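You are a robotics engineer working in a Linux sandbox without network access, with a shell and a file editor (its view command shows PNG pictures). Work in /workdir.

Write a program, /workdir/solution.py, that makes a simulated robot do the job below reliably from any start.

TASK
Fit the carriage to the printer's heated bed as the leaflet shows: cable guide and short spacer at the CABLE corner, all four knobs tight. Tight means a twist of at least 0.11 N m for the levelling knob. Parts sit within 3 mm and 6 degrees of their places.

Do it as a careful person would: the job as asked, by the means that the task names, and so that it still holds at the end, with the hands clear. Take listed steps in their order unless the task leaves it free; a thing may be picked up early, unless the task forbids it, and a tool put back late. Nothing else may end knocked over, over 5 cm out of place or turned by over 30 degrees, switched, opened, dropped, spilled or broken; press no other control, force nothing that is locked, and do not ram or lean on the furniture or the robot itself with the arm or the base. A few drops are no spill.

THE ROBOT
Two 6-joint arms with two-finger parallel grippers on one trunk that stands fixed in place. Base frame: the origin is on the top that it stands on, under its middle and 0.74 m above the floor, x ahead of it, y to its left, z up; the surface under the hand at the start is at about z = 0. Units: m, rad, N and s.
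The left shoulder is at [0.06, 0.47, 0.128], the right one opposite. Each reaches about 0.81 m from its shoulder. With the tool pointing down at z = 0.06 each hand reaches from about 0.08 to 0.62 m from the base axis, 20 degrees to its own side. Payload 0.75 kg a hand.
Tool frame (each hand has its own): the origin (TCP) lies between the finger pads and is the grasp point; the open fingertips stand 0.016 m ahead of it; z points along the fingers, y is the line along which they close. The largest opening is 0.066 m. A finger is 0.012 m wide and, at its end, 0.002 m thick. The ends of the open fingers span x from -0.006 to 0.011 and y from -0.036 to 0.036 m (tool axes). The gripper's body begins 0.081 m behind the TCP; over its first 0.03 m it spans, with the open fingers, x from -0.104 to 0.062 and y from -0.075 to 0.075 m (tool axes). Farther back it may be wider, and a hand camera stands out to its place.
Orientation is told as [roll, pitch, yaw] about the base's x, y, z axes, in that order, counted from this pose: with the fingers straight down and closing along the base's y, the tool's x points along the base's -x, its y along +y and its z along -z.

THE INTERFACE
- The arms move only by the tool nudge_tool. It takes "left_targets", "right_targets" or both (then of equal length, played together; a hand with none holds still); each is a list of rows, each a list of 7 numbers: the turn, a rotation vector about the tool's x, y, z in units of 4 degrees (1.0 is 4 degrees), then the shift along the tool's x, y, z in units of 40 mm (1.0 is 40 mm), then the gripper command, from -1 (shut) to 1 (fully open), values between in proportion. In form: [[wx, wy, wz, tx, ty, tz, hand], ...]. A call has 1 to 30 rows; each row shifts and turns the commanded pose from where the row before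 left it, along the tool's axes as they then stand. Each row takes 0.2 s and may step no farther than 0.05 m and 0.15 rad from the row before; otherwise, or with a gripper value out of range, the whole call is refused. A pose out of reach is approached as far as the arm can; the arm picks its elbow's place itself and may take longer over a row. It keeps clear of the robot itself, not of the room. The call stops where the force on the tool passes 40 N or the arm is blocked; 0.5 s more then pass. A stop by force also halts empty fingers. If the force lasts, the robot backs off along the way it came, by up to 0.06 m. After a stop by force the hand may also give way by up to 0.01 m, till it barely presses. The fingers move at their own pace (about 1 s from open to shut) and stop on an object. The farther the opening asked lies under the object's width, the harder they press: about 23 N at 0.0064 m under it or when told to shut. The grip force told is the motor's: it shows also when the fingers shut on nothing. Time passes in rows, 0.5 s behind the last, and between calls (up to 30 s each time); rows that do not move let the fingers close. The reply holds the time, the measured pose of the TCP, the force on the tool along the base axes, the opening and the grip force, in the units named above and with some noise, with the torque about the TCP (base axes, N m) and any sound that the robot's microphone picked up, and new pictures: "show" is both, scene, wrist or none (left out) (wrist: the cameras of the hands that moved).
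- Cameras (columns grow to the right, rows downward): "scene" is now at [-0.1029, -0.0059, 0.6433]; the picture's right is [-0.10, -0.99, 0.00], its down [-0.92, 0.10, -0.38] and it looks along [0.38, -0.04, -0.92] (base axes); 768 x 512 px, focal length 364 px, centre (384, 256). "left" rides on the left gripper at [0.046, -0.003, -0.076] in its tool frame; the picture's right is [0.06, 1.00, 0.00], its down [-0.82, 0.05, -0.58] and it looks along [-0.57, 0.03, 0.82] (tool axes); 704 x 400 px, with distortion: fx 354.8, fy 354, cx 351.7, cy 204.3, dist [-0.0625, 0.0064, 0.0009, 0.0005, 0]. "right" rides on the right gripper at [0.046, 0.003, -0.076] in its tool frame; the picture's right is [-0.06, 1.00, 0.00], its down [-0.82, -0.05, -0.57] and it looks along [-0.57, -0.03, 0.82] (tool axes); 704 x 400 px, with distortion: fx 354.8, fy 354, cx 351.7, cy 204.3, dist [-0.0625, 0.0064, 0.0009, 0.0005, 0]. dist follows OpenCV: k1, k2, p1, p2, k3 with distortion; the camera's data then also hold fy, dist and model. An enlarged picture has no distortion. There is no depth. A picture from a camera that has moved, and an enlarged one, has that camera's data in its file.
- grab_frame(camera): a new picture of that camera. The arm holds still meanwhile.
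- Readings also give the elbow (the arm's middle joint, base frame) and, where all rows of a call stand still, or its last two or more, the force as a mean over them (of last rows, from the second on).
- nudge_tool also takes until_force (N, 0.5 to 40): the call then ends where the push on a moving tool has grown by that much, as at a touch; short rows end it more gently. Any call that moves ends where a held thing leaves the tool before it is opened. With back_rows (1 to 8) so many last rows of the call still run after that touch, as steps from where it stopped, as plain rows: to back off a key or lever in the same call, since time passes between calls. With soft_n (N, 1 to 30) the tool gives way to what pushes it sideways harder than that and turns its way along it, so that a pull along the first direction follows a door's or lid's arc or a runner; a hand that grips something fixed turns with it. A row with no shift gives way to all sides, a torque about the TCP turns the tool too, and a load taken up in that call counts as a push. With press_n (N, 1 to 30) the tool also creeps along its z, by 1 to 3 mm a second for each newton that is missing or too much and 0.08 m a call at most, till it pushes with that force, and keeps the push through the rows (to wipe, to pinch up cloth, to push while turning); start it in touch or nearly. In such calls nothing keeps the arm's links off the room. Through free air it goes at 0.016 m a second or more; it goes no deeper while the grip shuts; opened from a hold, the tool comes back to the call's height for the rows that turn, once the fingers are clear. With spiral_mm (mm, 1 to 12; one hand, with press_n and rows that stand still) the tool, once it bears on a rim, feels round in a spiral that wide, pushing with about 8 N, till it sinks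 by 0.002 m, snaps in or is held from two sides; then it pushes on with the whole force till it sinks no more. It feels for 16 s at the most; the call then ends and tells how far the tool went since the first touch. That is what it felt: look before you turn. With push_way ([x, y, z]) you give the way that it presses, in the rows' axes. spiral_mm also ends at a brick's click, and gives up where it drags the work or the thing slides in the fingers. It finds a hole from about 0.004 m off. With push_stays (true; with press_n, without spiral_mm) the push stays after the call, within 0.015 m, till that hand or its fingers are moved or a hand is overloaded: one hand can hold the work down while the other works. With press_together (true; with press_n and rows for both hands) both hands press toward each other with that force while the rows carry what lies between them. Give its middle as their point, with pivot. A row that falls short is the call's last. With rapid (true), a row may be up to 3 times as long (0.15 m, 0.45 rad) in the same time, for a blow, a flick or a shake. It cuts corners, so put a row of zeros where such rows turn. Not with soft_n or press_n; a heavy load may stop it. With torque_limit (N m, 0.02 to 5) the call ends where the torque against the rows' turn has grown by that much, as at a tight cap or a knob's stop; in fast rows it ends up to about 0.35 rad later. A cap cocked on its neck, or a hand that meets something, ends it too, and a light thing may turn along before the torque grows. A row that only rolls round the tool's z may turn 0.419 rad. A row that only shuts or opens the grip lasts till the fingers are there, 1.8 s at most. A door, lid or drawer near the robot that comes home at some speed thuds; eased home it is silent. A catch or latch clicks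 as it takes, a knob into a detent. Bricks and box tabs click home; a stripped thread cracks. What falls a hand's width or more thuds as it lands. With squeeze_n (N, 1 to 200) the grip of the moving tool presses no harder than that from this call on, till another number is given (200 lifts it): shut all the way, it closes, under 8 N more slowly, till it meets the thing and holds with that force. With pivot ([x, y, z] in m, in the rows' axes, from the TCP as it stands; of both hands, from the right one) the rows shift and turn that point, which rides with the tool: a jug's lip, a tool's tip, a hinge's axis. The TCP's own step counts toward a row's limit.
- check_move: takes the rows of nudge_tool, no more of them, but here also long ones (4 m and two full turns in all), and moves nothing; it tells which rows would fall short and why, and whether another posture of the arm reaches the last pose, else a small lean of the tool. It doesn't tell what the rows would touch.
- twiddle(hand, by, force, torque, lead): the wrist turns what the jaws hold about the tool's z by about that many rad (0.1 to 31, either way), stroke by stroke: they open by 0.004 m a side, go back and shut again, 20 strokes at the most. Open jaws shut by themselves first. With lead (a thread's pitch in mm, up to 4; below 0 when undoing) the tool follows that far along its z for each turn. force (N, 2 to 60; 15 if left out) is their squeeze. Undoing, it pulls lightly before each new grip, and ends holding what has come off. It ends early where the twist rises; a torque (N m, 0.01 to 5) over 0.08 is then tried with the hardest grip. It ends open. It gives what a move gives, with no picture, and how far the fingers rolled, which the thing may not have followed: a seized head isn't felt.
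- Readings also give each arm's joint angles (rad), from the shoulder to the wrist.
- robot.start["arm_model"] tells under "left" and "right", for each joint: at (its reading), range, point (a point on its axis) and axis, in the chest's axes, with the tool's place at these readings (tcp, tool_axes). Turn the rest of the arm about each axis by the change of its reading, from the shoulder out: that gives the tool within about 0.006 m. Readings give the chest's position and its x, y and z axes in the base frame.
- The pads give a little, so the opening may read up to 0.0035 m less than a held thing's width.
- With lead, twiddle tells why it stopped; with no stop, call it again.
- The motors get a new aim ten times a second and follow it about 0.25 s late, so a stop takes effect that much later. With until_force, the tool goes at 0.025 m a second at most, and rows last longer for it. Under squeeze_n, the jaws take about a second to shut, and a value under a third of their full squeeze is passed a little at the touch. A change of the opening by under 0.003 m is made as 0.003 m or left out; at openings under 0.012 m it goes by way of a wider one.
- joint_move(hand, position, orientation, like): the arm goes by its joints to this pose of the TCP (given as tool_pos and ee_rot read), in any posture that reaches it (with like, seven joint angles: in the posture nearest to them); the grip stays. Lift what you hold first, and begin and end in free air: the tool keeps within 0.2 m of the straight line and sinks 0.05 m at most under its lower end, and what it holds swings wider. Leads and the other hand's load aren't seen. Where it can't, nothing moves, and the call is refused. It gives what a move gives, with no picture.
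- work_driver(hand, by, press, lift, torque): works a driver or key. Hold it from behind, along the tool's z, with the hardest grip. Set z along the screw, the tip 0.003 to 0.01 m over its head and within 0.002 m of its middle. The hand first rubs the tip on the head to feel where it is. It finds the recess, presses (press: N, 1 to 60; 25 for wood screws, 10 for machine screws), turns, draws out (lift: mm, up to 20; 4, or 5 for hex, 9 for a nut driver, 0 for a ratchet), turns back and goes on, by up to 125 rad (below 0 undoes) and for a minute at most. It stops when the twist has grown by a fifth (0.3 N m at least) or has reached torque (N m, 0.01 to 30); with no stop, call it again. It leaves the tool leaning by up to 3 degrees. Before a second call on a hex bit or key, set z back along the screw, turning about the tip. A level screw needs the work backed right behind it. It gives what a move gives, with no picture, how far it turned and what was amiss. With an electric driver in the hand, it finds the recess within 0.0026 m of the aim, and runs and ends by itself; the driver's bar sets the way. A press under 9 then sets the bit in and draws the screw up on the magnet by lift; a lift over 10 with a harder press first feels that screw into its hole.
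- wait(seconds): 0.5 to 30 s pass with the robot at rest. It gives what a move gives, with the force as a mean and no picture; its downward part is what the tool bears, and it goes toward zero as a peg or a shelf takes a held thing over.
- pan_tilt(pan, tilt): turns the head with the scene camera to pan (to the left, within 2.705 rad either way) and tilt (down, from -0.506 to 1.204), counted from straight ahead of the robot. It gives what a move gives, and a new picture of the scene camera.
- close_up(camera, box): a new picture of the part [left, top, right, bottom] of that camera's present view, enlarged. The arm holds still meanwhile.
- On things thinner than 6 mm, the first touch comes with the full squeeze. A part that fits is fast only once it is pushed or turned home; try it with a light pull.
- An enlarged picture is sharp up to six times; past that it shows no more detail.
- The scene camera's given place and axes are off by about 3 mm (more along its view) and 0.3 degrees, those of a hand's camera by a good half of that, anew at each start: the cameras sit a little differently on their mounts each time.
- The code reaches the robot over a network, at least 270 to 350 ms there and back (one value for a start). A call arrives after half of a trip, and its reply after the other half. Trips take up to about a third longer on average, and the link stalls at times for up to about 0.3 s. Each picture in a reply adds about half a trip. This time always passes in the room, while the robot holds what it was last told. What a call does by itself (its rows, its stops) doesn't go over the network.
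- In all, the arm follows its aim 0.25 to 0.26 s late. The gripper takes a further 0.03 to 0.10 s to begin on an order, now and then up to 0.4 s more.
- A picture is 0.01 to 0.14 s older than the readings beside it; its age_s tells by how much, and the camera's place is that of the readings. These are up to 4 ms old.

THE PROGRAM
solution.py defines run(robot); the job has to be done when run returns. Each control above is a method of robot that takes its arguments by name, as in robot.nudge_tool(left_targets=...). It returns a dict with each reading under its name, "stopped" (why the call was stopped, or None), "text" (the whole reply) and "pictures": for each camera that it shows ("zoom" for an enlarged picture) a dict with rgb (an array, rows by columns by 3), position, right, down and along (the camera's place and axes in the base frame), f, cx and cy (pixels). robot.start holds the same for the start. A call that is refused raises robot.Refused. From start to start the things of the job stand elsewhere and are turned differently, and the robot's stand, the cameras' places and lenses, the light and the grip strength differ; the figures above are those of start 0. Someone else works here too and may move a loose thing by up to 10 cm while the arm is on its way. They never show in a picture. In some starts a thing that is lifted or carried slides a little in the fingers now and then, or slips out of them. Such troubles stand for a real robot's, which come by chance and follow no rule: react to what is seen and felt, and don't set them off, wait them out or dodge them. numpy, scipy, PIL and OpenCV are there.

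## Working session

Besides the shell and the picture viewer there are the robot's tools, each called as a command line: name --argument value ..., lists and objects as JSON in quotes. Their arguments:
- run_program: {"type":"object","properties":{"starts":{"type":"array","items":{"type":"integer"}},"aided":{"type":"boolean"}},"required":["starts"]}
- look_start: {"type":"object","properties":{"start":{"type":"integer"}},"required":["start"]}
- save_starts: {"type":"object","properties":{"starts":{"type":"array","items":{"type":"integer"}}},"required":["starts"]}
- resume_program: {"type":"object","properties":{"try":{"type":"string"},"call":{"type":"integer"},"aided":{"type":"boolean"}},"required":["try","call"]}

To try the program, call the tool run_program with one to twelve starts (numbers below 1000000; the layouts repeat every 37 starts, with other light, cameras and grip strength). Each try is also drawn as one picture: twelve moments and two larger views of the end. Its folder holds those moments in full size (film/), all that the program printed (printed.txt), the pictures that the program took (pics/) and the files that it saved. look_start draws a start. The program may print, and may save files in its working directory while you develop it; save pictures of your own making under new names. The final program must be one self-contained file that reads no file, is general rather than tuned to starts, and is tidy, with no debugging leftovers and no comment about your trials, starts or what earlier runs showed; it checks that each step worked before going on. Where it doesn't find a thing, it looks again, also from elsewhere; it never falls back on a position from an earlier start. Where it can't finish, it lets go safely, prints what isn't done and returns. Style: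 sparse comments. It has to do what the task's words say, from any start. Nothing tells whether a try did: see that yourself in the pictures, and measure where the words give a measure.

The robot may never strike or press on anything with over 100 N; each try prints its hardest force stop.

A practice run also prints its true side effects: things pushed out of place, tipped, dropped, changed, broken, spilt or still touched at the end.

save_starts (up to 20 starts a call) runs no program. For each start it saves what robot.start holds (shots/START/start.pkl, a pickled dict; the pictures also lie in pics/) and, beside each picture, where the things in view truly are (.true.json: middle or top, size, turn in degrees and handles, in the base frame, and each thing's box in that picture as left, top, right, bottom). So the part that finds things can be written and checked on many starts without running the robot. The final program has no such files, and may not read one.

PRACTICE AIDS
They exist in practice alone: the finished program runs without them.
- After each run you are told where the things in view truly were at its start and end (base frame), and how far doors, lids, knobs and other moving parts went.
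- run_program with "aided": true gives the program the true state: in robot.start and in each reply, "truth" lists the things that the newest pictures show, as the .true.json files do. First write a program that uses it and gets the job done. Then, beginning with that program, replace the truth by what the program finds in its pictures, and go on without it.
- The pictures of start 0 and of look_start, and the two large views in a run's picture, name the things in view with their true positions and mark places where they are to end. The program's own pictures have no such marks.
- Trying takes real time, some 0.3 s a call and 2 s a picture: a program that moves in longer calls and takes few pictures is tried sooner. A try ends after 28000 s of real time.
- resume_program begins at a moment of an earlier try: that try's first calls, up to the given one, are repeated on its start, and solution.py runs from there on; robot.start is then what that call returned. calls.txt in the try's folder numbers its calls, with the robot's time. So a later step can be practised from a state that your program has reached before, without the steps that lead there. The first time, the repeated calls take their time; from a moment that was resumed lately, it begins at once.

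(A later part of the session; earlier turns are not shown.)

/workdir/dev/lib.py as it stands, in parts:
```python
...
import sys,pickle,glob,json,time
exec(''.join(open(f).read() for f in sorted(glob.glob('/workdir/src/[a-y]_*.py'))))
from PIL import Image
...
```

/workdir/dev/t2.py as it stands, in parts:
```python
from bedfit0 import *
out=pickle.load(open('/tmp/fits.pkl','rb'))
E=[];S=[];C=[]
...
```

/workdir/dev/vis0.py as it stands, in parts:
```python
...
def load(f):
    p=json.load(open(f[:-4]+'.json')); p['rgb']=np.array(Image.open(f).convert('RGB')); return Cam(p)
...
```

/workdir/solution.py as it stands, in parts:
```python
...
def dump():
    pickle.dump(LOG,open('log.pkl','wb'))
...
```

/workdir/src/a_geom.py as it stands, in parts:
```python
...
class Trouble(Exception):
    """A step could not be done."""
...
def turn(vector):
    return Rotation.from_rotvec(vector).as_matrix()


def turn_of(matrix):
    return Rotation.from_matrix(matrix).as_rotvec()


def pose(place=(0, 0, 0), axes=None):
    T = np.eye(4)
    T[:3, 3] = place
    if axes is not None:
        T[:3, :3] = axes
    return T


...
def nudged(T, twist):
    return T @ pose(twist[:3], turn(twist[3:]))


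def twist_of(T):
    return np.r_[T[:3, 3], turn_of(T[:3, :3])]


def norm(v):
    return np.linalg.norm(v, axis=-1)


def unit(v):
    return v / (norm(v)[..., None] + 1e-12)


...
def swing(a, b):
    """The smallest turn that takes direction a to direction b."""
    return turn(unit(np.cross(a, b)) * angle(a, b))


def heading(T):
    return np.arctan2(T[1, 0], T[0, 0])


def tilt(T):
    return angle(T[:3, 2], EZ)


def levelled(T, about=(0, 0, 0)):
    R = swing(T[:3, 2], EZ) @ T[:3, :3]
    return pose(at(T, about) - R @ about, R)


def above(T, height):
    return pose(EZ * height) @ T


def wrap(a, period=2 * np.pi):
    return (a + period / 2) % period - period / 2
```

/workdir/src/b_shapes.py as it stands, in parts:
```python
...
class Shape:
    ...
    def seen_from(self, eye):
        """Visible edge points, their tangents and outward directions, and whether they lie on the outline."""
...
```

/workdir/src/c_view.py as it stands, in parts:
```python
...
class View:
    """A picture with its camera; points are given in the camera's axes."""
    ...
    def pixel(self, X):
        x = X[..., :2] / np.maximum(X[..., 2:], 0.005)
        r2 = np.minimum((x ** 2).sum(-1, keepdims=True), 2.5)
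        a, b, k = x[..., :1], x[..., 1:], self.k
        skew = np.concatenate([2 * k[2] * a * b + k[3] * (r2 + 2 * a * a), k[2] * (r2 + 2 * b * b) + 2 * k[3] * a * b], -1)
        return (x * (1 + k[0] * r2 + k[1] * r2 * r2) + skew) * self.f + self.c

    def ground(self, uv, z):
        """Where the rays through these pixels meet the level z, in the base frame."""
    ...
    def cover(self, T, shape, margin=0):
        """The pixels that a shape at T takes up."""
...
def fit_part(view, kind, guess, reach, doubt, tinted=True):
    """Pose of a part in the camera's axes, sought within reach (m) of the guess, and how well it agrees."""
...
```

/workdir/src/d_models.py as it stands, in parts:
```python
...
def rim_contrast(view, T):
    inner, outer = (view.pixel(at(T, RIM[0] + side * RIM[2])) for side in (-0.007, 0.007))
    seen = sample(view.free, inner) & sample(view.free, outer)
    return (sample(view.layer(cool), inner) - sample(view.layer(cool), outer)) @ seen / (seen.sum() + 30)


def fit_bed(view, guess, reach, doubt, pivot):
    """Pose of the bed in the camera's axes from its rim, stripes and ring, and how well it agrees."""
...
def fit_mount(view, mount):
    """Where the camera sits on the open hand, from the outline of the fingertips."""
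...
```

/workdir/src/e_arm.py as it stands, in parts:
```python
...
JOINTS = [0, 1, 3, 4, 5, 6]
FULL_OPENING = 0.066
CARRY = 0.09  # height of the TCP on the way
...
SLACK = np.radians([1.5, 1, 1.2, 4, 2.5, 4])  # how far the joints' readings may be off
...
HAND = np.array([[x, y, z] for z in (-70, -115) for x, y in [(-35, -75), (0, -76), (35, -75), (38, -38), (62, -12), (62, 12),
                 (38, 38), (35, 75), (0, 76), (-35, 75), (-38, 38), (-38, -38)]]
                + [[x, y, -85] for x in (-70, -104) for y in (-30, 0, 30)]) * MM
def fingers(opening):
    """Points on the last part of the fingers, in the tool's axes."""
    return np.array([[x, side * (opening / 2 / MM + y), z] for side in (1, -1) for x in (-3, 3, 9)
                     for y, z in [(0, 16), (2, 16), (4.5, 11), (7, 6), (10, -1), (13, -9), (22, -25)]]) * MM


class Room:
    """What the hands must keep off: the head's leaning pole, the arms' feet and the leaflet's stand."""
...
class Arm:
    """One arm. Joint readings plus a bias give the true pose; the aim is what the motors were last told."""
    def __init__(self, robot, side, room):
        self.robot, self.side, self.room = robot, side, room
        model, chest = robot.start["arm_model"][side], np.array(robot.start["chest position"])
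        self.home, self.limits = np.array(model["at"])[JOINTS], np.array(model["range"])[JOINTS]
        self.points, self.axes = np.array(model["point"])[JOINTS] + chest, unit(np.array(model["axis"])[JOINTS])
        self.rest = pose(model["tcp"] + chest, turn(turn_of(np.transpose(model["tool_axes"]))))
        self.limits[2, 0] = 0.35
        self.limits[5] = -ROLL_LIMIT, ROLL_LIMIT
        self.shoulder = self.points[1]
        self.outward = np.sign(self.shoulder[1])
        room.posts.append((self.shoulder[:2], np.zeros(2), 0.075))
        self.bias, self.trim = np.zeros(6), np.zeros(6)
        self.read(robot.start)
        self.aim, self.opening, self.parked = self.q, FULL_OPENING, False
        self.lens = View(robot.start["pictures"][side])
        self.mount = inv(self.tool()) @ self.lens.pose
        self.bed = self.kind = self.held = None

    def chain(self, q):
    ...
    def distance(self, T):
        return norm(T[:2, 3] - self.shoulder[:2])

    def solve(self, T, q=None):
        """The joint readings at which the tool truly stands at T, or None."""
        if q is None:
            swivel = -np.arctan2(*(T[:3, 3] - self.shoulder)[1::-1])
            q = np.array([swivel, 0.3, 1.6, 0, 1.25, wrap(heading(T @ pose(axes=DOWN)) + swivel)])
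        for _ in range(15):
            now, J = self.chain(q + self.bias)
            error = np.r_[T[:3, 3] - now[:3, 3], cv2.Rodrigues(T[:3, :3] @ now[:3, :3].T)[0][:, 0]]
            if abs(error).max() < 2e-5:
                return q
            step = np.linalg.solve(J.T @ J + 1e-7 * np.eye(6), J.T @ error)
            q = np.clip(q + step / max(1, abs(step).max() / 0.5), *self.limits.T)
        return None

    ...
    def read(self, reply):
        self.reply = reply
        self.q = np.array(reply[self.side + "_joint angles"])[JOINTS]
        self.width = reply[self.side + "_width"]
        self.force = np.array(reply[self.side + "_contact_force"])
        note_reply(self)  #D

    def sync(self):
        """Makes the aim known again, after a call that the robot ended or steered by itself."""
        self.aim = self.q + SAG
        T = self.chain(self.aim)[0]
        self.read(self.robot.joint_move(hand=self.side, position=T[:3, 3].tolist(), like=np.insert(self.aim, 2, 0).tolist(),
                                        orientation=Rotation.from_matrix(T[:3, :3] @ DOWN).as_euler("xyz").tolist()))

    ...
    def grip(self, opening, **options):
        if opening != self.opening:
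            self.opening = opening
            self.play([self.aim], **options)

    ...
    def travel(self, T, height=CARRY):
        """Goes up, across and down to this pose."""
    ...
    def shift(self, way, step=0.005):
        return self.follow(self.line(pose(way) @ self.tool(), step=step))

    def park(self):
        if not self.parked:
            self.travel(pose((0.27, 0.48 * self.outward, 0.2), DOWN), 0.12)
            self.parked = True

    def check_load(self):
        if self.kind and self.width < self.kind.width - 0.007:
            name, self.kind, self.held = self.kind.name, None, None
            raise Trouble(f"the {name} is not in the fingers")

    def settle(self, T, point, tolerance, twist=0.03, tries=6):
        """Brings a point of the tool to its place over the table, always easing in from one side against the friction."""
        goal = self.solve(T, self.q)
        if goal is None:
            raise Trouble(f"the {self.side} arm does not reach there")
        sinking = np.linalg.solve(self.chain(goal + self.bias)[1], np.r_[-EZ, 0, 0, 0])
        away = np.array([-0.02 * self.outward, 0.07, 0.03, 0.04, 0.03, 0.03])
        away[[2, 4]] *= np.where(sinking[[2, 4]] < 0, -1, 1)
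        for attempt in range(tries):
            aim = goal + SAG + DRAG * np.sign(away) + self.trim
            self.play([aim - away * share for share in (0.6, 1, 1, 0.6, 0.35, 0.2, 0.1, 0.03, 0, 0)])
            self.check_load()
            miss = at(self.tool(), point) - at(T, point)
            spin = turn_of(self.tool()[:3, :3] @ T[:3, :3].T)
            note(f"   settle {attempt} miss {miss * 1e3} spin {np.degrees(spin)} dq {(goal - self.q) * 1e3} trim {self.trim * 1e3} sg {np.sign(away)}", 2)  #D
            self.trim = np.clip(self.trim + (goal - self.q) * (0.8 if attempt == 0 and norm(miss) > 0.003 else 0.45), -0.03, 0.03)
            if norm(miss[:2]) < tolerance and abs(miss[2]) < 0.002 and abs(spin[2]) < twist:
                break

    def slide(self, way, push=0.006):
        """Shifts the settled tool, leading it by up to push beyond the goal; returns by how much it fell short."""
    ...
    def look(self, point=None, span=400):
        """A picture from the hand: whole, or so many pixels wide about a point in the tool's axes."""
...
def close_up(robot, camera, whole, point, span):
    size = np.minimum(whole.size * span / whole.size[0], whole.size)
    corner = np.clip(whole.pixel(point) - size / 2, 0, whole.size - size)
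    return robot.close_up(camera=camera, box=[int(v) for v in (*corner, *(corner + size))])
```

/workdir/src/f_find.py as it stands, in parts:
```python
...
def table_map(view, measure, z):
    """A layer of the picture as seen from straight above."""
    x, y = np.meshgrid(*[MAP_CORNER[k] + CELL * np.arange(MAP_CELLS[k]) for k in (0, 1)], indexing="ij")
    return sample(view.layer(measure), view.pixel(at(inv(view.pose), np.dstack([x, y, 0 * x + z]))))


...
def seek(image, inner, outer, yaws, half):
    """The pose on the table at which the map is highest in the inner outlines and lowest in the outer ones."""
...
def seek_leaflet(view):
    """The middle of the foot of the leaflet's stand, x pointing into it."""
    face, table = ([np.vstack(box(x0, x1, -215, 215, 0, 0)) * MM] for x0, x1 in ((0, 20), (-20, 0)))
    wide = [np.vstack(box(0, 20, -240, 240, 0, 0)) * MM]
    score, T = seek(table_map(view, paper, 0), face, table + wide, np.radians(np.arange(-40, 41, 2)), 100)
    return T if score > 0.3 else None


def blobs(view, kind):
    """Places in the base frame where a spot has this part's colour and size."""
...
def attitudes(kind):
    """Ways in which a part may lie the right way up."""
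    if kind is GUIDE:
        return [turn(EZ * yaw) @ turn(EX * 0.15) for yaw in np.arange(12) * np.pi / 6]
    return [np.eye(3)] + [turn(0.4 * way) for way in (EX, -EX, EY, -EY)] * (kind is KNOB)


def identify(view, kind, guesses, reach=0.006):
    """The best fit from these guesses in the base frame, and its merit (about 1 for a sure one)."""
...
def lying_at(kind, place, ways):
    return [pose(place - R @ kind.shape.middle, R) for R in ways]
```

```bash
cd /workdir; python3 - <<'E'
p='src/e_arm.py'; s=open(p).read()
s=s.replace('''        self.reply = reply
        self.q = np.array(reply[self.side + "_joint angles"])[JOINTS]
''','''        self.reply, q = reply, np.array(reply[self.side + "_joint angles"])[JOINTS]
        T, J = self.chain(q)
        R = Rotation.from_euler("xyz", reply[self.side + "_ee_rot"]).as_matrix() @ DOWN
        finer = np.r_[reply[self.side + "_tool_pos"] - T[:3, 3], turn_of(R @ T[:3, :3].T)]
        self.q = q + np.linalg.solve(J.T @ J + 1e-4 * np.eye(6), J.T @ finer)
''')
s=s.replace('''        self.force = np.array(reply[self.side + "_contact_force"])
''','''        self.force = np.array(reply[self.side + "_contact_force"])  #D
''')
open(p,'w').write(s)
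E
cat > src/g_job.py <<'E'

# ---------------------------------------------------------------- the job

STEPS = ([(GUIDE, SCREWS[0] + EZ * BED_TOP), (SHORT, SCREWS[0] + EZ * 0.008)]
         + [(LONG, screw + EZ * BED_TOP) for screw in SCREWS[1:]] + [(CARRIAGE, EZ * 0.022)]
         + [(KNOB, SCREWS[k] + EZ * 0.0255) for k in (0, 2, 3, 1)])
TILES = [(0.22, 0.28), (0.04, 0.27), (0.25, 0.0), (0.25, -0.27), (0.4, 0.35), (0.2, 0.5), (0.03, -0.1)]
RELAYS = [(0, 0), (0.04, 0), (-0.04, 0), (0, 0.04), (0, -0.04), (0.073, 0), (-0.073, 0), (0.01, 0.078), (0, -0.078)]
EASY_REACH = 0.56


def grips(kind):
    """Ways to hold a part, as its pose in the tool's axes."""
    tip = np.array([0 if kind is KNOB else 0.003, 0, TIP])
    for yaw in (np.pi / 2, -np.pi / 2) if kind.period else np.arange(18) * np.pi / 9:
        R = DOWN @ turn(EZ * yaw)
        yield pose(tip - R @ kind.grip, R)


def seats(kind, place):
    """The poses in which a part may sit at a place."""
    step = kind.period or np.pi / 12
    return [pose(place, turn(EZ * yaw)) for yaw in np.arange(0, 2 * np.pi - 0.01, step)]


def clamped(kind, held):
    """The pose that a part takes when the fingers close on it."""
    R = held[:3, :3]
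    across = R[:, 0] * np.sign(R[1, 0]) if kind.period else unit(EY - R[:, 2] * R[1, 2])
    R = swing(across, EY) @ R
    return pose(at(held, kind.grip) * [1, 0, 1] - R @ kind.grip, R)


class Job:
    def __init__(self, robot):
        self.robot, self.room = robot, Room()
        self.arms = [Arm(robot, side, self.room) for side in ("left", "right")]
        self.scene = self.bed = None
        self.fitted = []  # (kind, pose in the bed's axes)
        self.loose = []  # (kind, pose in the base frame)

    # ---- looking with the head

    def overview(self):
        for arm in self.arms:
            arm.park()
        self.scene = View(self.robot.pan_tilt(pan=0.0, tilt=1.15)["pictures"]["scene"])

    def zoom(self, place, span):
        return View(close_up(self.robot, "scene", self.scene, at(inv(self.scene.pose), place), span)["pictures"]["zoom"])

    def find_bed(self):
        _, rough = seek(table_map(self.scene, cool, BED_TOP), BED.corners, None, np.radians(np.arange(0, 90, 3)), 70)
        view = self.zoom(rough[:3, 3], 230)
        guesses = [inv(view.pose) @ rough @ pose(axes=turn(EZ * k * np.pi / 2)) for k in range(4)]
        T, agreed = max((fit_bed(view, T, 0.012, (0.006, 0.02), T[:3, 3]) for T in guesses), key=lambda fit: sum(fit[1]))
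        note(f"bed {twist_of(view.pose @ T)} {np.array(agreed)}", 1)  #D
        if sum(agreed) < 1.7:
            raise Trouble("the bed is not seen")
        self.bed = pose([*view.ground(view.pixel(at(T, EZ * BED_TOP)), BED_TOP)[:2], 0], turn(EZ * heading(view.pose @ T)))

    def find_carriage(self):
        _, rough = seek(table_map(self.scene, cool, 0.012), CARRIAGE.shape.corners, None, np.radians(np.arange(0, 180, 4)), 60)
        view = self.zoom(rough[:3, 3], 230)
        T, merit = identify(view, CARRIAGE, [above(rough, 0.008) @ pose(axes=turn(EZ * yaw)) for yaw in (0, np.pi / 2)], 0.008)
        note(f"carriage {twist_of(T)} {merit:.2f}", 1)  #D
        return [(CARRIAGE, T)] if merit > 0.6 else []

    def find_parts(self, tile):
        view = self.zoom((*tile, 0), 330)
        for kind in (GUIDE, SHORT, LONG, KNOB):
            for place in blobs(view, kind):
                known = [at(T, k.shape.middle) for k, T in self.loose + self.on_bed(self.bed) if k is kind]
                if all(norm(place - other)[()] > 0.02 for other in known) and self.room.gap(place[None] * [1, 1, 0]) > 0:
                    T, merit = identify(view, kind, lying_at(kind, place, attitudes(kind)))
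                    note(f"{kind.name} at {place} {merit:.2f}", 1)  #D
                    if merit > 0.6:
                        self.loose.append((kind, above(T, 0) if T is None else pose(place - at(T, kind.shape.middle)) @ T))

    def find(self, kind):
        """Where a loose part of this kind lies."""
        if not any(k is kind for k, _ in self.loose):
            self.overview()
            self.loose = self.find_carriage() if kind is CARRIAGE else []
            for tile in TILES * (kind is not CARRIAGE):
                self.find_parts(tile)
                if any(k is kind for k, _ in self.loose):
                    break
        for index, (k, T) in enumerate(self.loose):
            if k is kind:
                return self.loose.pop(index)[1]
        raise Trouble(f"no {kind.name} is seen")

    def on_bed(self, bed):
        return [(kind, bed @ T) for kind, T in self.fitted]

    # ---- looking with the hands

    def take_turn(self, arm):
        for other in self.arms:
            if other is not arm:
                other.park()

    def calibrate(self, arm):
        """Finds the bias of the arm's joints from views of the bed."""
        self.take_turn(arm)
        outward = unit((self.bed[:3, 3] - arm.shoulder) * [1, 1, 0])
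        samples, looks = np.random.default_rng(0).normal(size=(300, 6)) * SLACK, []

        def errors(x):
            bed = nudged(self.bed, [*x[6:8], 0, 0, 0, x[8]])
            misses = [twist_of(inv(bed @ tool) @ arm.chain(q + x[:6])[0]) / np.repeat([0.001, 0.004], 3) for q, tool in looks]
            return np.r_[np.ravel(misses), x[:6] / SLACK, x[6:] / [0.004, 0.004, 0.01]]

        for spin, height in [(0, 0.14), (1.4, 0.11), (-1.4, 0.11), (0.6, 0.16), (-0.6, 0.16), (0, 0.1)]:
            facing = turn(EZ * spin) @ outward
            place = self.bed[:3, 3] - 0.055 * facing + EZ * height
            place -= outward * max(0, arm.distance(pose(place)) - 0.52)
            arm.travel(pose(place, turn(EZ * np.arctan2(facing[1], facing[0])) @ DOWN), 0.11)
            view = arm.look()
            guesses = [inv(arm.tool(arm.q + off * (0.3 if looks else 1)) @ arm.mount) @ self.bed for off in samples]
            guesses.sort(key=lambda T: -rim_contrast(view, T))
            T, agreed = max((fit_bed(view, T, 0.015, (0.01, 0.06), at(inv(arm.mount), -0.03 * EZ)) for T in guesses[:4]),
                            key=lambda fit: sum(fit[1]))
            note_view(view, "cal", bed=T)  #D
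            if min(agreed[:2]) > 0.7:
                looks.append((arm.q, inv(arm.mount @ T)))
                x = least_squares(errors, np.r_[arm.bias, 0, 0, 0]).x
                arm.bias, arm.bed = x[:6], nudged(self.bed, [*x[6:8], 0, 0, 0, x[8]])
                note(f"cal {arm.side} {np.array(agreed)} bias {np.degrees(x[:6])} bed {x[6:] * 1e3} res {errors(x)[:-9]}", 1)  #D
            if len(looks) == 3:
                return
        raise Trouble(f"the {arm.side} hand does not see the bed")

    def sight_bed(self, arm, view):
        """Brings the arm's own idea of the bed's pose up to date."""
        for kind, T in self.on_bed(arm.bed) + [(arm.kind, arm.tool() @ arm.held)] * bool(arm.kind) if arm.kind else self.on_bed(arm.bed):
            view.free[view.cover(inv(view.pose) @ T, kind.shape, round(view.f[0] / 50))] = 0
        near = at(inv(arm.bed), arm.tool()[:3, 3]) * [1, 1, 0]
        level = levelled(arm.bed, near)
        guess = inv(view.pose) @ above(level, -level[2, 3])
        for reach, doubt in [(0.003, 0.002), (0.012, 0.008)]:
            T, agreed = fit_bed(view, guess, reach, (doubt, 0.008), at(guess, near))
            note(f"   sight bed {np.array(agreed)} moved {(at(inv(arm.bed) @ view.pose @ T, near) - near) * 1e3} {np.degrees(turn_of((inv(arm.bed) @ view.pose @ T)[:3, :3]))}", 1)  #D
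            note_view(view, "bed", bed=T)  #D
            if agreed[0] > 0.6 and agreed[1] > 0.5:
                arm.bed = view.pose @ T
                return
        raise Trouble("the bed is not where it was")

    def sight_held(self, arm):
        """Brings the pose of the part in the fingers up to date."""
        kind = arm.kind
        view = arm.look(at(arm.held, kind.face.middle), min(140 + 9000 * kind.shape.radius, 704))
        guess = inv(arm.mount) @ arm.held
        T, agreed = fit_part(view, kind, guess, 0.0015, (0.002, 0.015), tinted=False)
        if agreed < 0.6:
            others = [fit_part(view, kind, inv(arm.mount) @ pose((x, 0, z)) @ arm.held, 0.004, (0.005, 0.15), tinted)
                      for x in (-0.003, 0.003) for z in (0, 0.004) for tinted in (True, False)]
            T, agreed = max(others + [(T, agreed + 0.1)], key=lambda fit: fit[1])
        note(f"   sight held {agreed:.2f} moved {(arm.mount @ T - arm.held)[:3, 3] * 1e3} {np.degrees(turn_of((arm.mount @ T @ inv(arm.held))[:3, :3]))} width {arm.width}", 1)  #D
        note_view(view, "held", part=(kind, T))  #D
        arm.held = arm.mount @ T

    def spot(self, arm, kind, T, doubt):
        """The pose of a loose part that lies within doubt of T, as the hand sees it."""
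        middle = at(T, kind.shape.middle)
        span = min(200 + 6000 * (kind.shape.radius + doubt), 704)
        view = arm.look(at(inv(arm.tool()), middle), span)
        guess = inv(view.pose) @ T
        fits = [fit_part(view, kind, guess, 0.003, (0.004, 0.1), tinted=False)] * (doubt < 0.005)
        if not fits or fits[0][1] < 0.6:
            places = [middle] + [place for place in blobs(view, kind) if norm(place - middle) < 0.03] * (kind is not CARRIAGE)
            found, merit = identify(view, kind, [G for place in places for G in lying_at(kind, place, [T[:3, :3]] + attitudes(kind)[:5] * (kind is KNOB))],
                                    0.012 if kind is CARRIAGE else 0.006)
            if merit < 0.62:
                note_view(view, f"lost{merit:.2f}")  #D
                raise Trouble(f"the {kind.name} is not where it was seen")
            fits = [(inv(view.pose) @ found, merit)]
        T = view.pose @ fits[0][0]
        note(f"   spot {kind.name} {fits[0][1]:.2f} {T[:3, 3] * 1e3} tilt {np.degrees(tilt(T)):.1f} moved {(at(T, kind.shape.middle) - middle) * 1e3}", 1)  #D
        if tilt(T) < (0.2 if kind in (SHORT, LONG) else 0.05) and kind is not GUIDE:
            level = inv(view.pose) @ levelled(T, kind.face.middle)
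            T = view.pose @ fit_part(view, kind, level, 0.001, (0.004, 0.3 if kind.period else 0.003), tinted=False)[0]
            T = levelled(T, kind.face.middle)
            note(f"        level {T[:3, 3] * 1e3}", 1)  #D
        note_view(view, "spot", part=(kind, inv(view.pose) @ T))  #D
        return T

    # ---- choosing how to hold things

    def strain(self, arm, tool, opening, others):
        """What speaks against a pose of the hand; infinite where it won't do."""
        q = arm.solve(tool)
        gap = self.room.gap(at(tool, HAND))
        if q is None or gap < 0.008 or arm.distance(tool) > 0.6:
            return np.inf
        points = at(tool, fingers(opening))
        things = [(kind.shape, T) for kind, T in others + self.on_bed(arm.bed)] + [(FITTINGS, arm.bed)]
        room = min(shape.distance(at(inv(T), points)).min() for shape, T in things)
        return (max(0, 0.03 - gap) * 100 + max(0, 0.008 - room) * 300 + max(0, 0.011 - points[:, 2].min()) * 100
                + max(0, abs(q[5]) - 2.5) * 3 + abs(q[5]) * 0.05 + max(0, arm.distance(tool) - EASY_REACH) * 100)

    def best_seat(self, arm, kind, held, place):
        def cost(seat):
            tool = arm.bed @ seat @ inv(held)
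            diagonal = abs(unit(place * [1, 1, 0]) @ (seat @ inv(held))[:3, 0])
            return self.strain(arm, tool, kind.width + 0.008, []) + 1 - diagonal

        return min(((cost(seat), seat) for seat in seats(kind, place)), key=lambda option: option[0])

    def best_grip(self, arm, kind, T, place=None):
        def cost(held):
            strain = self.strain(arm, T @ inv(held), kind.width + 0.018, self.loose)
            return strain + self.best_seat(arm, kind, held, place)[0] if kind.period and place is not None else strain

        return min(((cost(held), held) for held in grips(kind)), key=lambda option: option[0])

    # ---- moving things

    def pick(self, arm, kind, T, held, doubt):
        self.take_turn(arm)
        arm.grip(FULL_OPENING)
        clear = at(inv(held), [0, 0, TIP])[2] - kind.shape.hull[:, 2].max() - 0.006
        if doubt > 0.005:
            arm.travel(T @ inv(held) @ pose((0.015, 0, clear - 0.03)))
            T = self.spot(arm, kind, T, doubt)
            if not kind.period:
                roll = arm.q[5]
                held = self.best_grip(arm, kind, T)[1]
        arm.travel(T @ inv(held) @ pose((0, 0, clear - 0.012)), CARRY if doubt <= 0.005 else 0.06)
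        arm.grip(kind.width + 0.018)
        for _ in range(4):
            arm.settle(T @ inv(held) @ pose((0, 0, clear)), EZ * TIP, 0.0012)
            T = self.spot(arm, kind, T, 0.003)
            miss = at(inv(arm.tool()) @ T, kind.grip) - at(held, kind.grip)
            note(f"   pick miss {miss * 1e3}", 1)  #D
            if abs(miss[0]) < 0.0014 and abs(miss[1]) < 0.0025:
                break
        short = arm.slide(arm.tool()[:3, 2] * miss[2], 0.004)
        if short > -clear - 0.0095:
            raise Trouble(f"the fingers don't get round the {kind.name}")
        arm.grip(0)
        arm.kind, arm.held = kind, clamped(kind, inv(arm.tool()) @ T)
        note(f"   gripped {arm.width} short {short * 1e3:.1f} held {at(arm.held, kind.grip) * 1e3} tilt {np.degrees(tilt(arm.held @ pose(axes=DOWN))):.1f}", 1)  #D
        arm.check_load()
        arm.shift(EZ * 0.03)
        arm.check_load()
        self.sight_held(arm)

    def line_up(self, arm, hover, tolerance):
        """Brings the held part to a pose in the bed's axes."""
        twist = 0.02 / (1 + 30 * arm.kind.shape.radius) if arm.kind.period else 0.1
        for attempt in range(5):
            self.sight_bed(arm, arm.look())
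            self.sight_held(arm)
            miss = twist_of(inv(hover) @ inv(arm.bed) @ arm.tool() @ arm.held)
            note(f"   line up {attempt} miss {miss[:3] * 1e3} {np.degrees(miss[3:])}", 1)  #D
            if attempt and norm(miss[:2]) < tolerance * 1.3 and abs(miss[5]) < twist * 1.3 or attempt == 4:
                return miss
            arm.settle(arm.bed @ hover @ inv(arm.held), arm.held[:3, 3], tolerance, twist)

    def let_go(self, arm, play=0.007):
        arm.grip(arm.kind.width + play)
        arm.kind = arm.held = None
        arm.shift(EZ * (0.062 - arm.tool()[2, 3] + 0.012), 0.004)
        arm.grip(FULL_OPENING)

    def relay(self, arm, taker, place):
        """Sets the held part down on the bed where the taker can get it; returns its pose in the bed's axes."""
        kind, options = arm.kind, []
        things = [(FITTINGS, np.eye(4))] + [(k.shape, T) for k, T in self.fitted]
        for x, y in RELAYS:
            rest = np.array([x, y, BED_TOP - kind.shape.hull[:, 2].min()])
            cost, seat = self.best_seat(arm, kind, arm.held, rest)
            if cost < np.inf and all(shape.distance(at(inv(T) @ seat, kind.shape.hull)).min() > 0.003 for shape, T in things):
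                options.append((cost + self.best_grip(taker, kind, taker.bed @ seat, place)[0], seat))
        cost, seat = min(options, key=lambda option: option[0], default=(np.inf, None))
        note(f"  relay {cost:.2f} {seat[:3, 3]}", 1)  #D
        if cost == np.inf:
            raise Trouble(f"there is no room to hand over the {kind.name}")
        arm.travel(above(arm.bed @ seat, 0.03) @ inv(arm.held))
        arm.check_load()
        self.sight_held(arm)
        arm.settle(above(arm.bed @ seat, 0.008) @ inv(arm.held), arm.held[:3, 3], 0.002)
        arm.slide(-EZ * (at(arm.tool() @ arm.held, kind.shape.hull)[:, 2].min() - BED_TOP + 0.002), 0.002)
        seat = inv(arm.bed) @ arm.tool() @ arm.held
        self.let_go(arm, 0.016)
        return seat

    def insert(self, arm, place):
        """Lowers the held part onto its screw, or the carriage onto all four; returns its seat."""
        kind = arm.kind
        cost, seat = self.best_seat(arm, kind, arm.held, place)
        hover = above(seat, SCREW_TIP + 0.005 - place[2])
        arm.travel(above(arm.bed @ hover, 0.012) @ inv(arm.held))
        for _ in range(6):
            arm.check_load()
            miss = self.line_up(arm, hover, 0.0007)
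            short = arm.slide(-arm.bed[:3, 2] * (miss[2] + 0.013))
            note(f"  entry short {short * 1e3:.1f} at {twist_of(inv(seat) @ inv(arm.bed) @ arm.tool() @ arm.held) * 1e3}", 1)  #D
            if short < 0.004 or kind is KNOB:
                break
            arm.shift(EZ * 0.015)
        else:
            raise Trouble(f"the {kind.name} does not go on")
        if kind is KNOB:
            return self.screw_down(arm, seat)
        short = arm.slide(-arm.bed[:3, 2] * ((inv(arm.bed) @ arm.tool() @ arm.held)[2, 3] - place[2]), 0.008)
        note(f"  seated short {short * 1e3:.1f} at {twist_of(inv(seat) @ inv(arm.bed) @ arm.tool() @ arm.held) * 1e3}", 1)  #D
        self.let_go(arm)
        return seat

    def screw_down(self, arm, seat):
        return knob_trial(self, arm, seat)  #D

    def check(self, arm, kind, seat):
        view = arm.look()
        whole = view.free.copy()
        self.fitted.append((kind, seat))
        self.sight_bed(arm, view)
        view = arm.look(at(inv(arm.tool()) @ arm.bed @ seat, kind.shape.middle), min(200 + 6000 * kind.shape.radius, 704))
        T, agreed = fit_part(view, kind, inv(view.pose) @ arm.bed @ seat, 0.003, (0.004, 0.03), tinted=False)
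        off = twist_of(inv(arm.bed) @ view.pose @ T @ inv(seat))
        note(f"placed {kind.name} {agreed:.2f} off {((inv(arm.bed) @ view.pose @ T)[:3, 3] - seat[:3, 3]) * 1e3} {np.degrees(off[3:])} eye {at(inv(arm.bed), view.pose[:3, 3]) - seat[:3, 3]}")  #D
        note_view(view, "placed", part=(kind, T))  #D

    def fit(self, kind, place):
        T, doubt = self.find(kind), 0.02
        goal = pose(at(self.bed, place))
        for _ in range(3):
            cost, held, arm = min(((*self.best_grip(arm, kind, T, place), arm) for arm in self.arms),
                                  key=lambda plan: plan[0] + max(0, plan[2].distance(goal) - EASY_REACH) * 1000)
            taker = min(self.arms, key=lambda arm: arm.distance(goal))
            direct = cost < 5 and (arm is taker or arm.distance(goal) < EASY_REACH)
            if not direct:
                cost, held, arm = min(((*self.best_grip(arm, kind, T), arm) for arm in self.arms), key=lambda plan: plan[0])
            note(f" {kind.name} by {arm.side} cost {cost:.2f} direct {direct}", 1)  #D
            if cost == np.inf:
                raise Trouble(f"the {kind.name} is out of reach")
            self.pick(arm, kind, T, held, doubt)
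            if direct:
                return self.check(arm, kind, self.insert(arm, place))
            T, doubt = taker.bed @ self.relay(arm, taker, place), 0.01
        raise Trouble(f"the {kind.name} can't be brought to its place")

    def prepare(self):
        for arm in self.arms:
            arm.sync()
        self.overview()
        self.room.leaflet = seek_leaflet(self.scene)
        self.find_bed()
        for arm in self.arms:
            arm.mount, agreed = fit_mount(View(self.robot.grab_frame(camera=arm.side)["pictures"][arm.side]), arm.mount)
            note(f"mount {agreed:.2f} {arm.mount[:3, 3]}", 1)  #D
        self.find_parts(TILES[0])
        for arm in self.arms[::-1]:
            self.calibrate(arm)
E
cat > src/z_dev.py <<'E'

import os, pickle, time, io, traceback, hashlib
np.set_printoptions(precision=2, suppress=True, linewidth=250)
START = int(os.path.basename(os.getcwd()).split("start")[1].split("_")[0]) if "start" in os.path.basename(os.getcwd()) else -1
DEV = dict(t=0, calls=0, last=None, shots=0)


def note(text, level=0):
    if level == 0:
        print(f"[{DEV['t']:.0f}] {text}")
    with open("log.txt", "a") as f:
        f.write(f"[{DEV['calls']} {DEV['t']:.0f}] {text}\n")


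def note_reply(arm):
    r = arm.reply
    if hasattr(arm, "aim"):
        with open("moves.txt", "a") as f:
            f.write(f"{DEV['calls']} {r['time_s']} {arm.side} p {arm.tool()[:3, 3] * 1e3} q {arm.q} lead {(arm.aim - arm.q) * 1e3} F {r[arm.side + '_contact_force']} M {r[arm.side + '_moment']} w {arm.width} {r['stopped'] or ''}\n")


def note_view(view, tag, bed=None, part=None):
    im = (255 * (view.rgb / 255) ** .75).astype(np.uint8)
    im[view.free == 0] = im[view.free == 0] * 0.85 + np.array([0, 30, 0])

    def dots(P, T, c):
        X = at(T, P)
        for u in view.pixel(X[(X[:, 2] > 0.02) & (norm(X[:, :2]) < 1.45 * X[:, 2])]):
            cv2.circle(im, tuple(np.round(np.clip(u, -1e4, 1e4) * 8).astype(int)), 9, c, -1, cv2.LINE_AA, 3)
    if bed is not None:
        dots(RIM[0], bed, (255, 255, 0)); dots(RING[0], bed, (255, 0, 255))
        dots(np.array([s + EZ * z for s in SCREWS for z in np.arange(4, 39, 4.25) * MM]), bed, (255, 0, 0))
    if part is not None:
        p, t, o, ol = part[0].face.seen_from(inv(part[1])[:3, 3])
        dots(p[ol], part[1], (255, 255, 0)); dots(p[~ol], part[1], (255, 0, 255))
    os.makedirs("ov", exist_ok=True)
    cv2.imwrite(f"ov/{DEV['calls']:04d}_{tag}.jpg", im[..., ::-1], [cv2.IMWRITE_JPEG_QUALITY, 88])
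    with open("fits.pkl", "ab") as f:
        pickle.dump((DEV['calls'], tag, view.pose, np.packbits(view.free), bed, part and (part[0].name, part[1])), f)


class Spy:
    def __init__(self, robot):
        self.real, self.start, self.Refused = robot, robot.start, robot.Refused

    def __getattr__(self, name):
        def call(**kw):
            r = getattr(self.real, name)(**kw)
            DEV['calls'] += 1
            if 'time_s' in r:
                DEV['t'] = r['time_s']
            DEV['last'] = r
            return r
        return call


def key_of(r):
    return hashlib.md5(repr((START, round(r['time_s']), np.round(r['left_joint angles'], 1).tolist(), np.round(r['right_joint angles'], 1).tolist())).encode()).hexdigest()[:10]


def save_state(job, tag):
    job.robot.wait(seconds=0.5)
    names = {id(v): k for k, v in globals().items() if isinstance(v, (Kind, Shape, type)) and getattr(v, '__module__', None) == __name__}

    class P(pickle.Pickler):
        def persistent_id(self, o):
            return 'robot' if o is job.robot else names.get(id(o))
    for v in [job.scene] + [a.lens for a in job.arms]:
        v.layers = {}
    os.makedirs('/workdir/ckpt', exist_ok=True)
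    with open(f"/workdir/ckpt/{START}_{DEV['t']:.1f}.pkl", 'wb') as f:
        P(f).dump((job, DEV['calls']))
    note(f"ckpt {tag} call {DEV['calls']}", 1)


def load_state(robot):
    import glob
    t = robot.start['time_s']
    f = min(glob.glob(f"/workdir/ckpt/{START}_*.pkl"), key=lambda f: abs(float(f.split('_')[-1][:-4]) - t))

    class U(pickle.Unpickler):
        def persistent_load(self, k):
            return robot if k == 'robot' else globals()[k]
    job, DEV['calls'] = U(open(f, 'rb')).load()
    DEV['t'] = t
    note(f"resumed {f} at {t}")
    return job


exec(open('/workdir/dev/trial.py').read())
E
cat > dev/trial.py <<'E'
def knob_trial(job, arm, seat):
    save_state(job, 'knob on tip')
    raise SystemError('stop')

def run(robot):
    robot = Spy(robot)
    t0 = time.time()
    try:
        if robot.start['time_s'] > 0:
            job = load_state(robot)
        else:
            job = Job(robot)
            job.prepare()
            save_state(job, 'prepared')
        steps = {1: STEPS[6:], 2: STEPS[2:]}.get(START, STEPS)
        for kind, place in steps[len(job.fitted):]:
            job.fit(kind, place)
            save_state(job, kind.name)
    except Exception:
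        note(traceback.format_exc()[-600:])
    note(f"real {time.time() - t0:.0f}")
E
cat > dev/build.py <<'E'
import glob,sys,re
final='final' in sys.argv
fs=sorted(glob.glob('/workdir/src/[a-y]_*.py'))+([] if final else ['/workdir/src/z_dev.py'])
s='\n'.join(open(f).read() for f in fs)
if final:
    s=''.join(l for l in s.splitlines(True) if not l.rstrip().endswith('#D'))
else:
    s=s.replace("exec(open('/workdir/dev/trial.py').read())",open('/workdir/dev/trial.py').read())
s=re.sub(r'\n{4,}','\n\n\n',s)
compile(s,'solution.py','exec')
open('/workdir/solution.py','w').write(s); print(len(s.splitlines()),'lines')
E
cat >> dev/lib.py <<'E'

def note(*a,**k): pass
def note_reply(*a,**k): pass
def note_view(*a,**k): pass
E
python3 dev/build.py
```

```text
1293 lines
```

run_program --starts '[0,1,2]' --aided true

```text
start 0: the program ran to its end; ended at 16 s after 11 calls; force stops 0; side effects: none; picture: runs/007_start0/film.png
truly, at the start (base frame, m): heated bed middle [0.213, 0.011, 0.019], turned -85.0 degrees; cable guide middle [0.324, 0.37, 0.015], turned 154.0 degrees; short spacer middle [0.227, 0.368, 0.015], turned 112.0 degrees; long spacer middle [0.234, 0.304, 0.017], turned -79.0 degrees; long spacer middle [0.243, 0.215, 0.017], turned -1.0 degrees; long spacer middle [0.22, 0.185, 0.017], turned -92.0 degrees; bed carriage middle [0.225, -0.272, 0.018], turned 85.0 degrees; levelling knob middle [0.161, 0.343, 0.015], turned -92.0 degrees; levelling knob middle [0.118, 0.269, 0.013], turned 28.0 degrees; levelling knob middle [0.167, 0.17, 0.015], turned 112.0 degrees; levelling knob middle [0.301, 0.21, 0.015], turned 15.0 degrees; model kit box middle [0.52, -0.43, 0.035], turned -96.0 degrees; spacer board middle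 [0.223, 0.266, 0.006], turned -92.0 degrees; carriage board middle [0.235, -0.231, 0.004], turned -87.0 degrees; leaflet middle [0.485, -0.055, 0.133], turned -99.0 degrees
truly, at the end (base frame, m): heated bed middle [0.213, 0.011, 0.019], turned -85.0 degrees; cable guide middle [0.324, 0.37, 0.015], turned 154.0 degrees; short spacer middle [0.227, 0.368, 0.015], turned 112.0 degrees; long spacer middle [0.234, 0.304, 0.017], turned -79.0 degrees; long spacer middle [0.243, 0.215, 0.017], turned -1.0 degrees; long spacer middle [0.22, 0.185, 0.017], turned -92.0 degrees; bed carriage middle [0.225, -0.272, 0.018], turned 85.0 degrees; levelling knob middle [0.161, 0.343, 0.015], turned -92.0 degrees; levelling knob middle [0.118, 0.269, 0.013], turned 28.0 degrees; levelling knob middle [0.167, 0.17, 0.015], turned 112.0 degrees; levelling knob middle [0.301, 0.21, 0.015], turned 15.0 degrees; carriage board middle [0.235, -0.231, 0.004], turned -87.0 degrees; leaflet middle [0.485, -0.055, 0.133], turned -99.0 degrees; spacer board middle [0.223, 0.266, 0.006], turned -92.0 degrees
[16] Traceback (most recent call last):
  File "solution.py", line 1284, in run
    job.prepare()
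    ~~~~~~~~~~~^^
  File "solution.py", line 1181, in prepare
    self.calibrate(arm)
    ~~~~~~~~~~~~~~^^^^^
  File "solution.py", line 942, in calibrate
    arm.travel(pose(place, turn(EZ * np.arctan2(facing[1], facing[0])) @ DOWN), 0.11)
    ~~~~~~~~~~^^^^^^^^^^^^^^^^^^^^^^^^^^^^^^^^^^^^^^^^^^^^^^^^^^^^^^^^^^^^^^^^^^^^^^^
  File "solution.py", line 647, in travel
    raise Trouble(f"the {self.side} arm does not reach there")
<run_path>.Trouble: the right arm does not reach there

[16] real 15

start 1: the program ran to its end; ended at 17 s after 11 calls; force stops 0; side effects: none; picture: runs/007_start1/film.png
truly, at the start (base frame, m): heated bed middle [0.305, 0.029, 0.019], turned -85.0 degrees; cable guide middle [0.378, 0.375, 0.014], turned 75.0 degrees; short spacer middle [0.277, 0.366, 0.015], turned -90.0 degrees; long spacer middle [0.277, 0.314, 0.017], turned -90.0 degrees; long spacer middle [0.259, 0.279, 0.017], turned 6.0 degrees; long spacer middle [0.277, 0.21, 0.017], turned -90.0 degrees; bed carriage middle [0.235, -0.251, 0.018], turned -113.0 degrees; levelling knob middle [0.064, 0.321, 0.007], turned 134.0 degrees; levelling knob middle [0.206, 0.326, 0.015], turned 83.0 degrees; levelling knob middle [0.114, 0.227, 0.007], turned -72.0 degrees; levelling knob middle [0.337, 0.286, 0.015], turned 71.0 degrees; model kit box middle [0.57, -0.43, 0.035], turned -96.0 degrees; spacer board middle [0.277, 0.291, 0.006], turned -90.0 degrees; carriage board middle [0.281, -0.229, 0.004], turned -85.0 degrees
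truly, at the end (base frame, m): heated bed middle [0.305, 0.029, 0.019], turned -85.0 degrees; cable guide middle [0.378, 0.375, 0.014], turned 75.0 degrees; short spacer middle [0.277, 0.366, 0.015], turned -90.0 degrees; long spacer middle [0.277, 0.314, 0.017], turned -90.0 degrees; long spacer middle [0.259, 0.279, 0.017], turned 6.0 degrees; long spacer middle [0.277, 0.21, 0.017], turned -90.0 degrees; bed carriage middle [0.235, -0.251, 0.018], turned -113.0 degrees; levelling knob middle [0.064, 0.321, 0.007], turned 134.0 degrees; levelling knob middle [0.206, 0.326, 0.015], turned 83.0 degrees; levelling knob middle [0.114, 0.227, 0.007], turned -72.0 degrees; levelling knob middle [0.337, 0.286, 0.015], turned 71.0 degrees; carriage board middle [0.281, -0.229, 0.004], turned -85.0 degrees; leaflet middle [0.538, 0.003, 0.133], turned -90.0 degrees; spacer board middle [0.277, 0.291, 0.006], turned -90.0 degrees
[16] Traceback (most recent call last):
  File "solution.py", line 1284, in run
    job.prepare()
    ~~~~~~~~~~~^^
  File "solution.py", line 1181, in prepare
    self.calibrate(arm)
    ~~~~~~~~~~~~~~^^^^^
  File "solution.py", line 942, in calibrate
    arm.travel(pose(place, turn(EZ * np.arctan2(facing[1], facing[0])) @ DOWN), 0.11)
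    ~~~~~~~~~~^^^^^^^^^^^^^^^^^^^^^^^^^^^^^^^^^^^^^^^^^^^^^^^^^^^^^^^^^^^^^^^^^^^^^^^
  File "solution.py", line 647, in travel
    raise Trouble(f"the {self.side} arm does not reach there")
<run_path>.Trouble: the right arm does not reach there

[16] real 16

start 2: the program ran to its end; ended at 20 s after 11 calls; force stops 0; side effects: none; picture: runs/007_start2/film.png
truly, at the start (base frame, m): heated bed middle [0.244, -0.032, 0.019], turned -91.0 degrees; cable guide middle [0.293, 0.285, 0.018], turned -90.0 degrees; short spacer middle [0.192, 0.289, 0.015], turned 121.0 degrees; long spacer middle [0.23, 0.238, 0.017], turned -90.0 degrees; long spacer middle [0.203, 0.191, 0.017], turned -180.0 degrees; long spacer middle [0.231, 0.151, 0.017], turned 22.0 degrees; bed carriage middle [0.228, -0.269, 0.018], turned -103.0 degrees; levelling knob middle [0.047, 0.199, 0.007], turned 163.0 degrees; levelling knob middle [0.151, 0.229, 0.015], turned 145.0 degrees; levelling knob middle [0.164, 0.129, 0.015], turned -111.0 degrees; levelling knob middle [0.31, 0.202, 0.015], turned 36.0 degrees; leaflet middle [0.496, -0.073, 0.133], turned -96.0 degrees; spacer board middle [0.23, 0.215, 0.006], turned -90.0 degrees; carriage board middle [0.228, -0.269, 0.004], turned -103.0 degrees
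truly, at the end (base frame, m): heated bed middle [0.244, -0.032, 0.019], turned -91.0 degrees; cable guide middle [0.293, 0.285, 0.018], turned -90.0 degrees; short spacer middle [0.192, 0.289, 0.015], turned 121.0 degrees; long spacer middle [0.23, 0.238, 0.017], turned -90.0 degrees; long spacer middle [0.203, 0.191, 0.017], turned -180.0 degrees; long spacer middle [0.231, 0.151, 0.017], turned 22.0 degrees; bed carriage middle [0.228, -0.269, 0.018], turned -103.0 degrees; levelling knob middle [0.047, 0.199, 0.007], turned 163.0 degrees; levelling knob middle [0.151, 0.229, 0.015], turned 145.0 degrees; levelling knob middle [0.164, 0.129, 0.015], turned -111.0 degrees; levelling knob middle [0.31, 0.202, 0.015], turned 36.0 degrees; carriage board middle [0.228, -0.269, 0.004], turned -103.0 degrees; leaflet middle [0.496, -0.073, 0.133], turned -96.0 degrees; spacer board middle [0.23, 0.215, 0.006], turned -90.0 degrees
[19] Traceback (most recent call last):
  File "solution.py", line 1284, in run
    job.prepare()
    ~~~~~~~~~~~^^
  File "solution.py", line 1181, in prepare
    self.calibrate(arm)
    ~~~~~~~~~~~~~~^^^^^
  File "solution.py", line 942, in calibrate
    arm.travel(pose(place, turn(EZ * np.arctan2(facing[1], facing[0])) @ DOWN), 0.11)
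    ~~~~~~~~~~^^^^^^^^^^^^^^^^^^^^^^^^^^^^^^^^^^^^^^^^^^^^^^^^^^^^^^^^^^^^^^^^^^^^^^^
  File "solution.py", line 647, in travel
    raise Trouble(f"the {self.side} arm does not reach there")
<run_path>.Trouble: the right arm does not reach there

[19] real 19
```

```bash
cd /workdir; wc -l src/*.py; cat runs/007_start0/log.txt; cd dev; cat > k1.py <<'E'
from lib import *
class Fake: pass
rb=Fake(); rb.start=pickle.load(open('/workdir/shots/0/start.pkl','rb')); room=Room()
arm=Arm(rb,'right',room)
for r in (0.2,0.3,0.4,0.45,0.5,0.52,0.55,0.58,0.6):
    for z in (0.02,0.06,0.09,0.14):
        T=pose(arm.shoulder*[1,1,0]+[0.3*r,0.954*r,z],DOWN); t=time.time(); q=arm.solve(T); print(r,z,q,round(time.time()-t,4))
E
python3 k1.py
```

```text
   87 src/a_geom.py
   66 src/b_shapes.py
  180 src/c_view.py
  141 src/d_models.py
  249 src/e_arm.py
   99 src/f_find.py
  358 src/g_job.py
   90 src/z_dev.py
 1270 total
[6 7] bed [ 0.21  0.01  0.    0.    0.   -1.49] [0.97 0.99 0.83]
[7 7] mount 0.92 [ 0.05 -0.   -0.08]
[8 7] mount 0.91 [ 0.05  0.   -0.08]
[9 7] cable guide at [0.33 0.36 0.01] 0.95
[9 7] short spacer at [0.23 0.37 0.02] 0.92
[9 7] short spacer at [0.09 0.55 0.02] 0.41
[9 7] short spacer at [0.11 0.55 0.02] 0.41
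[9 7] long spacer at [0.23 0.19 0.02] 1.01
[9 7] long spacer at [0.25 0.22 0.02] 1.01
[9 7] long spacer at [0.24 0.31 0.02] 1.00
[9 7] knob at [0.12 0.27 0.02] 1.03
[9 7] knob at [0.17 0.17 0.02] 1.06
[9 7] knob at [0.17 0.34 0.02] 1.06
[9 7] knob at [0.31 0.21 0.02] 1.06
[9 7]    detour 0.019 -> 0.039
[11 16] cal right [0.94 0.99 0.78] bias [ 1.52  0.88 -0.23 -7.71  1.88 -3.2 ] bed [ 4.13 -0.49 -0.34] res [ 0.25 -0.04  0.06 -0.13 -0.28  0.05]
[11 16] Traceback (most recent call last):
  File "solution.py", line 1284, in run
    job.prepare()
    ~~~~~~~~~~~^^
  File "solution.py", line 1181, in prepare
    self.calibrate(arm)
    ~~~~~~~~~~~~~~^^^^^
  File "solution.py", line 942, in calibrate
    arm.travel(pose(place, turn(EZ * np.arctan2(facing[1], facing[0])) @ DOWN), 0.11)
    ~~~~~~~~~~^^^^^^^^^^^^^^^^^^^^^^^^^^^^^^^^^^^^^^^^^^^^^^^^^^^^^^^^^^^^^^^^^^^^^^^
  File "solution.py", line 647, in travel
    raise Trouble(f"the {self.side} arm does not reach there")
<run_path>.Trouble: the right arm does not reach there

[11 16] real 15
0.2 0.02 [ 1.266 -0.228  2.594  0.001  0.776  1.264] 0.0026
0.2 0.06 [ 1.266 -0.349  2.525  0.001  0.965  1.265] 0.002
0.2 0.09 [ 1.266 -0.416  2.461  0.001  1.097  1.265] 0.002
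0.2 0.14 [ 1.266 -0.49   2.335  0.001  1.297  1.265] 0.0019
0.3 0.02 [1.266 0.068 2.249 0.001 0.824 1.264] 0.0019
0.3 0.06 [ 1.266 -0.023  2.195  0.001  0.97   1.265] 0.0018
0.3 0.09 [ 1.266 -0.078  2.143  0.001  1.077  1.265] 0.0018
0.3 0.14 [ 1.266 -0.146  2.036  0.001  1.252  1.265] 0.0018
0.4 0.02 [1.266 0.334 1.849 0.001 0.959 1.265] 0.0018
0.4 0.06 [1.266 0.265 1.801 0.001 1.076 1.265] 0.0018
0.4 0.09 [1.266 0.222 1.753 0.001 1.167 1.265] 0.0019
0.4 0.14 [1.266 0.17  1.651 0.001 1.321 1.265] 0.0019
0.45 0.02 [1.266 0.472 1.617 0.001 1.053 1.265] 0.0019
0.45 0.06 [1.266 0.413 1.568 0.001 1.162 1.265] 0.0019
0.45 0.09 [1.266 0.377 1.518 0.001 1.247 1.265] 0.0019
0.45 0.14 [1.266 0.334 1.412 0.001 1.396 1.265] 0.0018
0.5 0.02 [1.266 0.625 1.346 0.001 1.171 1.265] 0.0022
0.5 0.06 [1.266 0.575 1.292 0.001 1.274 1.265] 0.0019
0.5 0.09 [1.266 0.547 1.238 0.001 1.357 1.265] 0.002
0.5 0.14 [1.266 0.52  1.115 0.001 1.507 1.265] 0.002
0.52 0.02 [1.266 0.694 1.221 0.001 1.227 1.265] 0.002
0.52 0.06 [1.266 0.649 1.163 0.001 1.33  1.265] 0.0023
0.52 0.09 [1.266 0.625 1.103 0.001 1.414 1.265] 0.002
0.52 0.14 [1.266 0.607 0.967 0.001 1.568 1.265] 0.0019
0.55 0.02 [1.266 0.812 1.    0.001 1.33  1.265] 0.002
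0.55 0.06 [1.266 0.777 0.93  0.001 1.435 1.265] 0.002
0.55 0.09 [1.266 0.763 0.855 0.001 1.524 1.265] 0.0022
0.55 0.14 [1.266 0.776 0.664 0.001 1.702 1.265] 0.0022
0.58 0.02 [1.266 0.972 0.693 0.001 1.476 1.265] 0.0022
0.58 0.06 [1.266 0.962 0.58  0.001 1.6   1.265] 0.0023
0.58 0.09 [1.266 0.993 0.419 0.001 1.73  1.265] 0.0024
0.58 0.14 None 0.0023
0.6 0.02 None 0.0024
0.6 0.06 None 0.0023
0.6 0.09 None 0.0023
0.6 0.14 None 0.0023
```

```bash
cd /workdir; python3 - <<'E'
p='src/e_arm.py'; s=open(p).read()
s=s.replace('''            swivel = -np.arctan2(*(T[:3, 3] - self.shoulder)[1::-1])
            q = np.array([swivel, 0.3, 1.6, 0, 1.25, wrap(heading(T @ pose(axes=DOWN)) + swivel)])
''','''            swivel = np.arctan2(*(T[:3, 3] - self.shoulder)[1::-1])
            roll = wrap(heading(T @ pose(axes=DOWN)) - swivel)
            q = np.array([swivel * np.sign(self.axes[0, 2]), 0.3, 1.6, 0, 1.25, roll * np.sign(self.axes[5, 2])])
''')
s=s.replace("away = np.array([-0.02 * self.outward, 0.07,","away = np.array([0.02, 0.07,")
open(p,'w').write(s)
p='dev/trial.py'; s=open(p).read()
s=s.replace("note(traceback.format_exc()[-600:])","note(traceback.format_exc(), 1); note(' | '.join(traceback.format_exc().splitlines()[-4:])[-300:])")
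open(p,'w').write(s)
E
python3 -c "
import pickle
st=pickle.load(open('/workdir/shots/0/start.pkl','rb'))
print(st['arm_model']['right']['axis'],st['arm_model']['right']['range'])"; python3 dev/build.py
```

```text
[[0.0, 0.0, 1.0], [0.0022, 1.0, 0.0], [0.0, 0.0, 0.0], [0.0022, 1.0, 0.0], [0.996, -0.0022, -0.0892], [0.0024, 1.0, 0.002], [-0.0102, 0.002, -0.9999]] [[-3.05433, 3.05433], [-1.81514, 1.22173], [0.0, 0.0], [0.03491, 3.10669], [-3.05433, 3.05433], [-1.8326, 2.19911], [-3.05433, 3.05433]]
1294 lines
```

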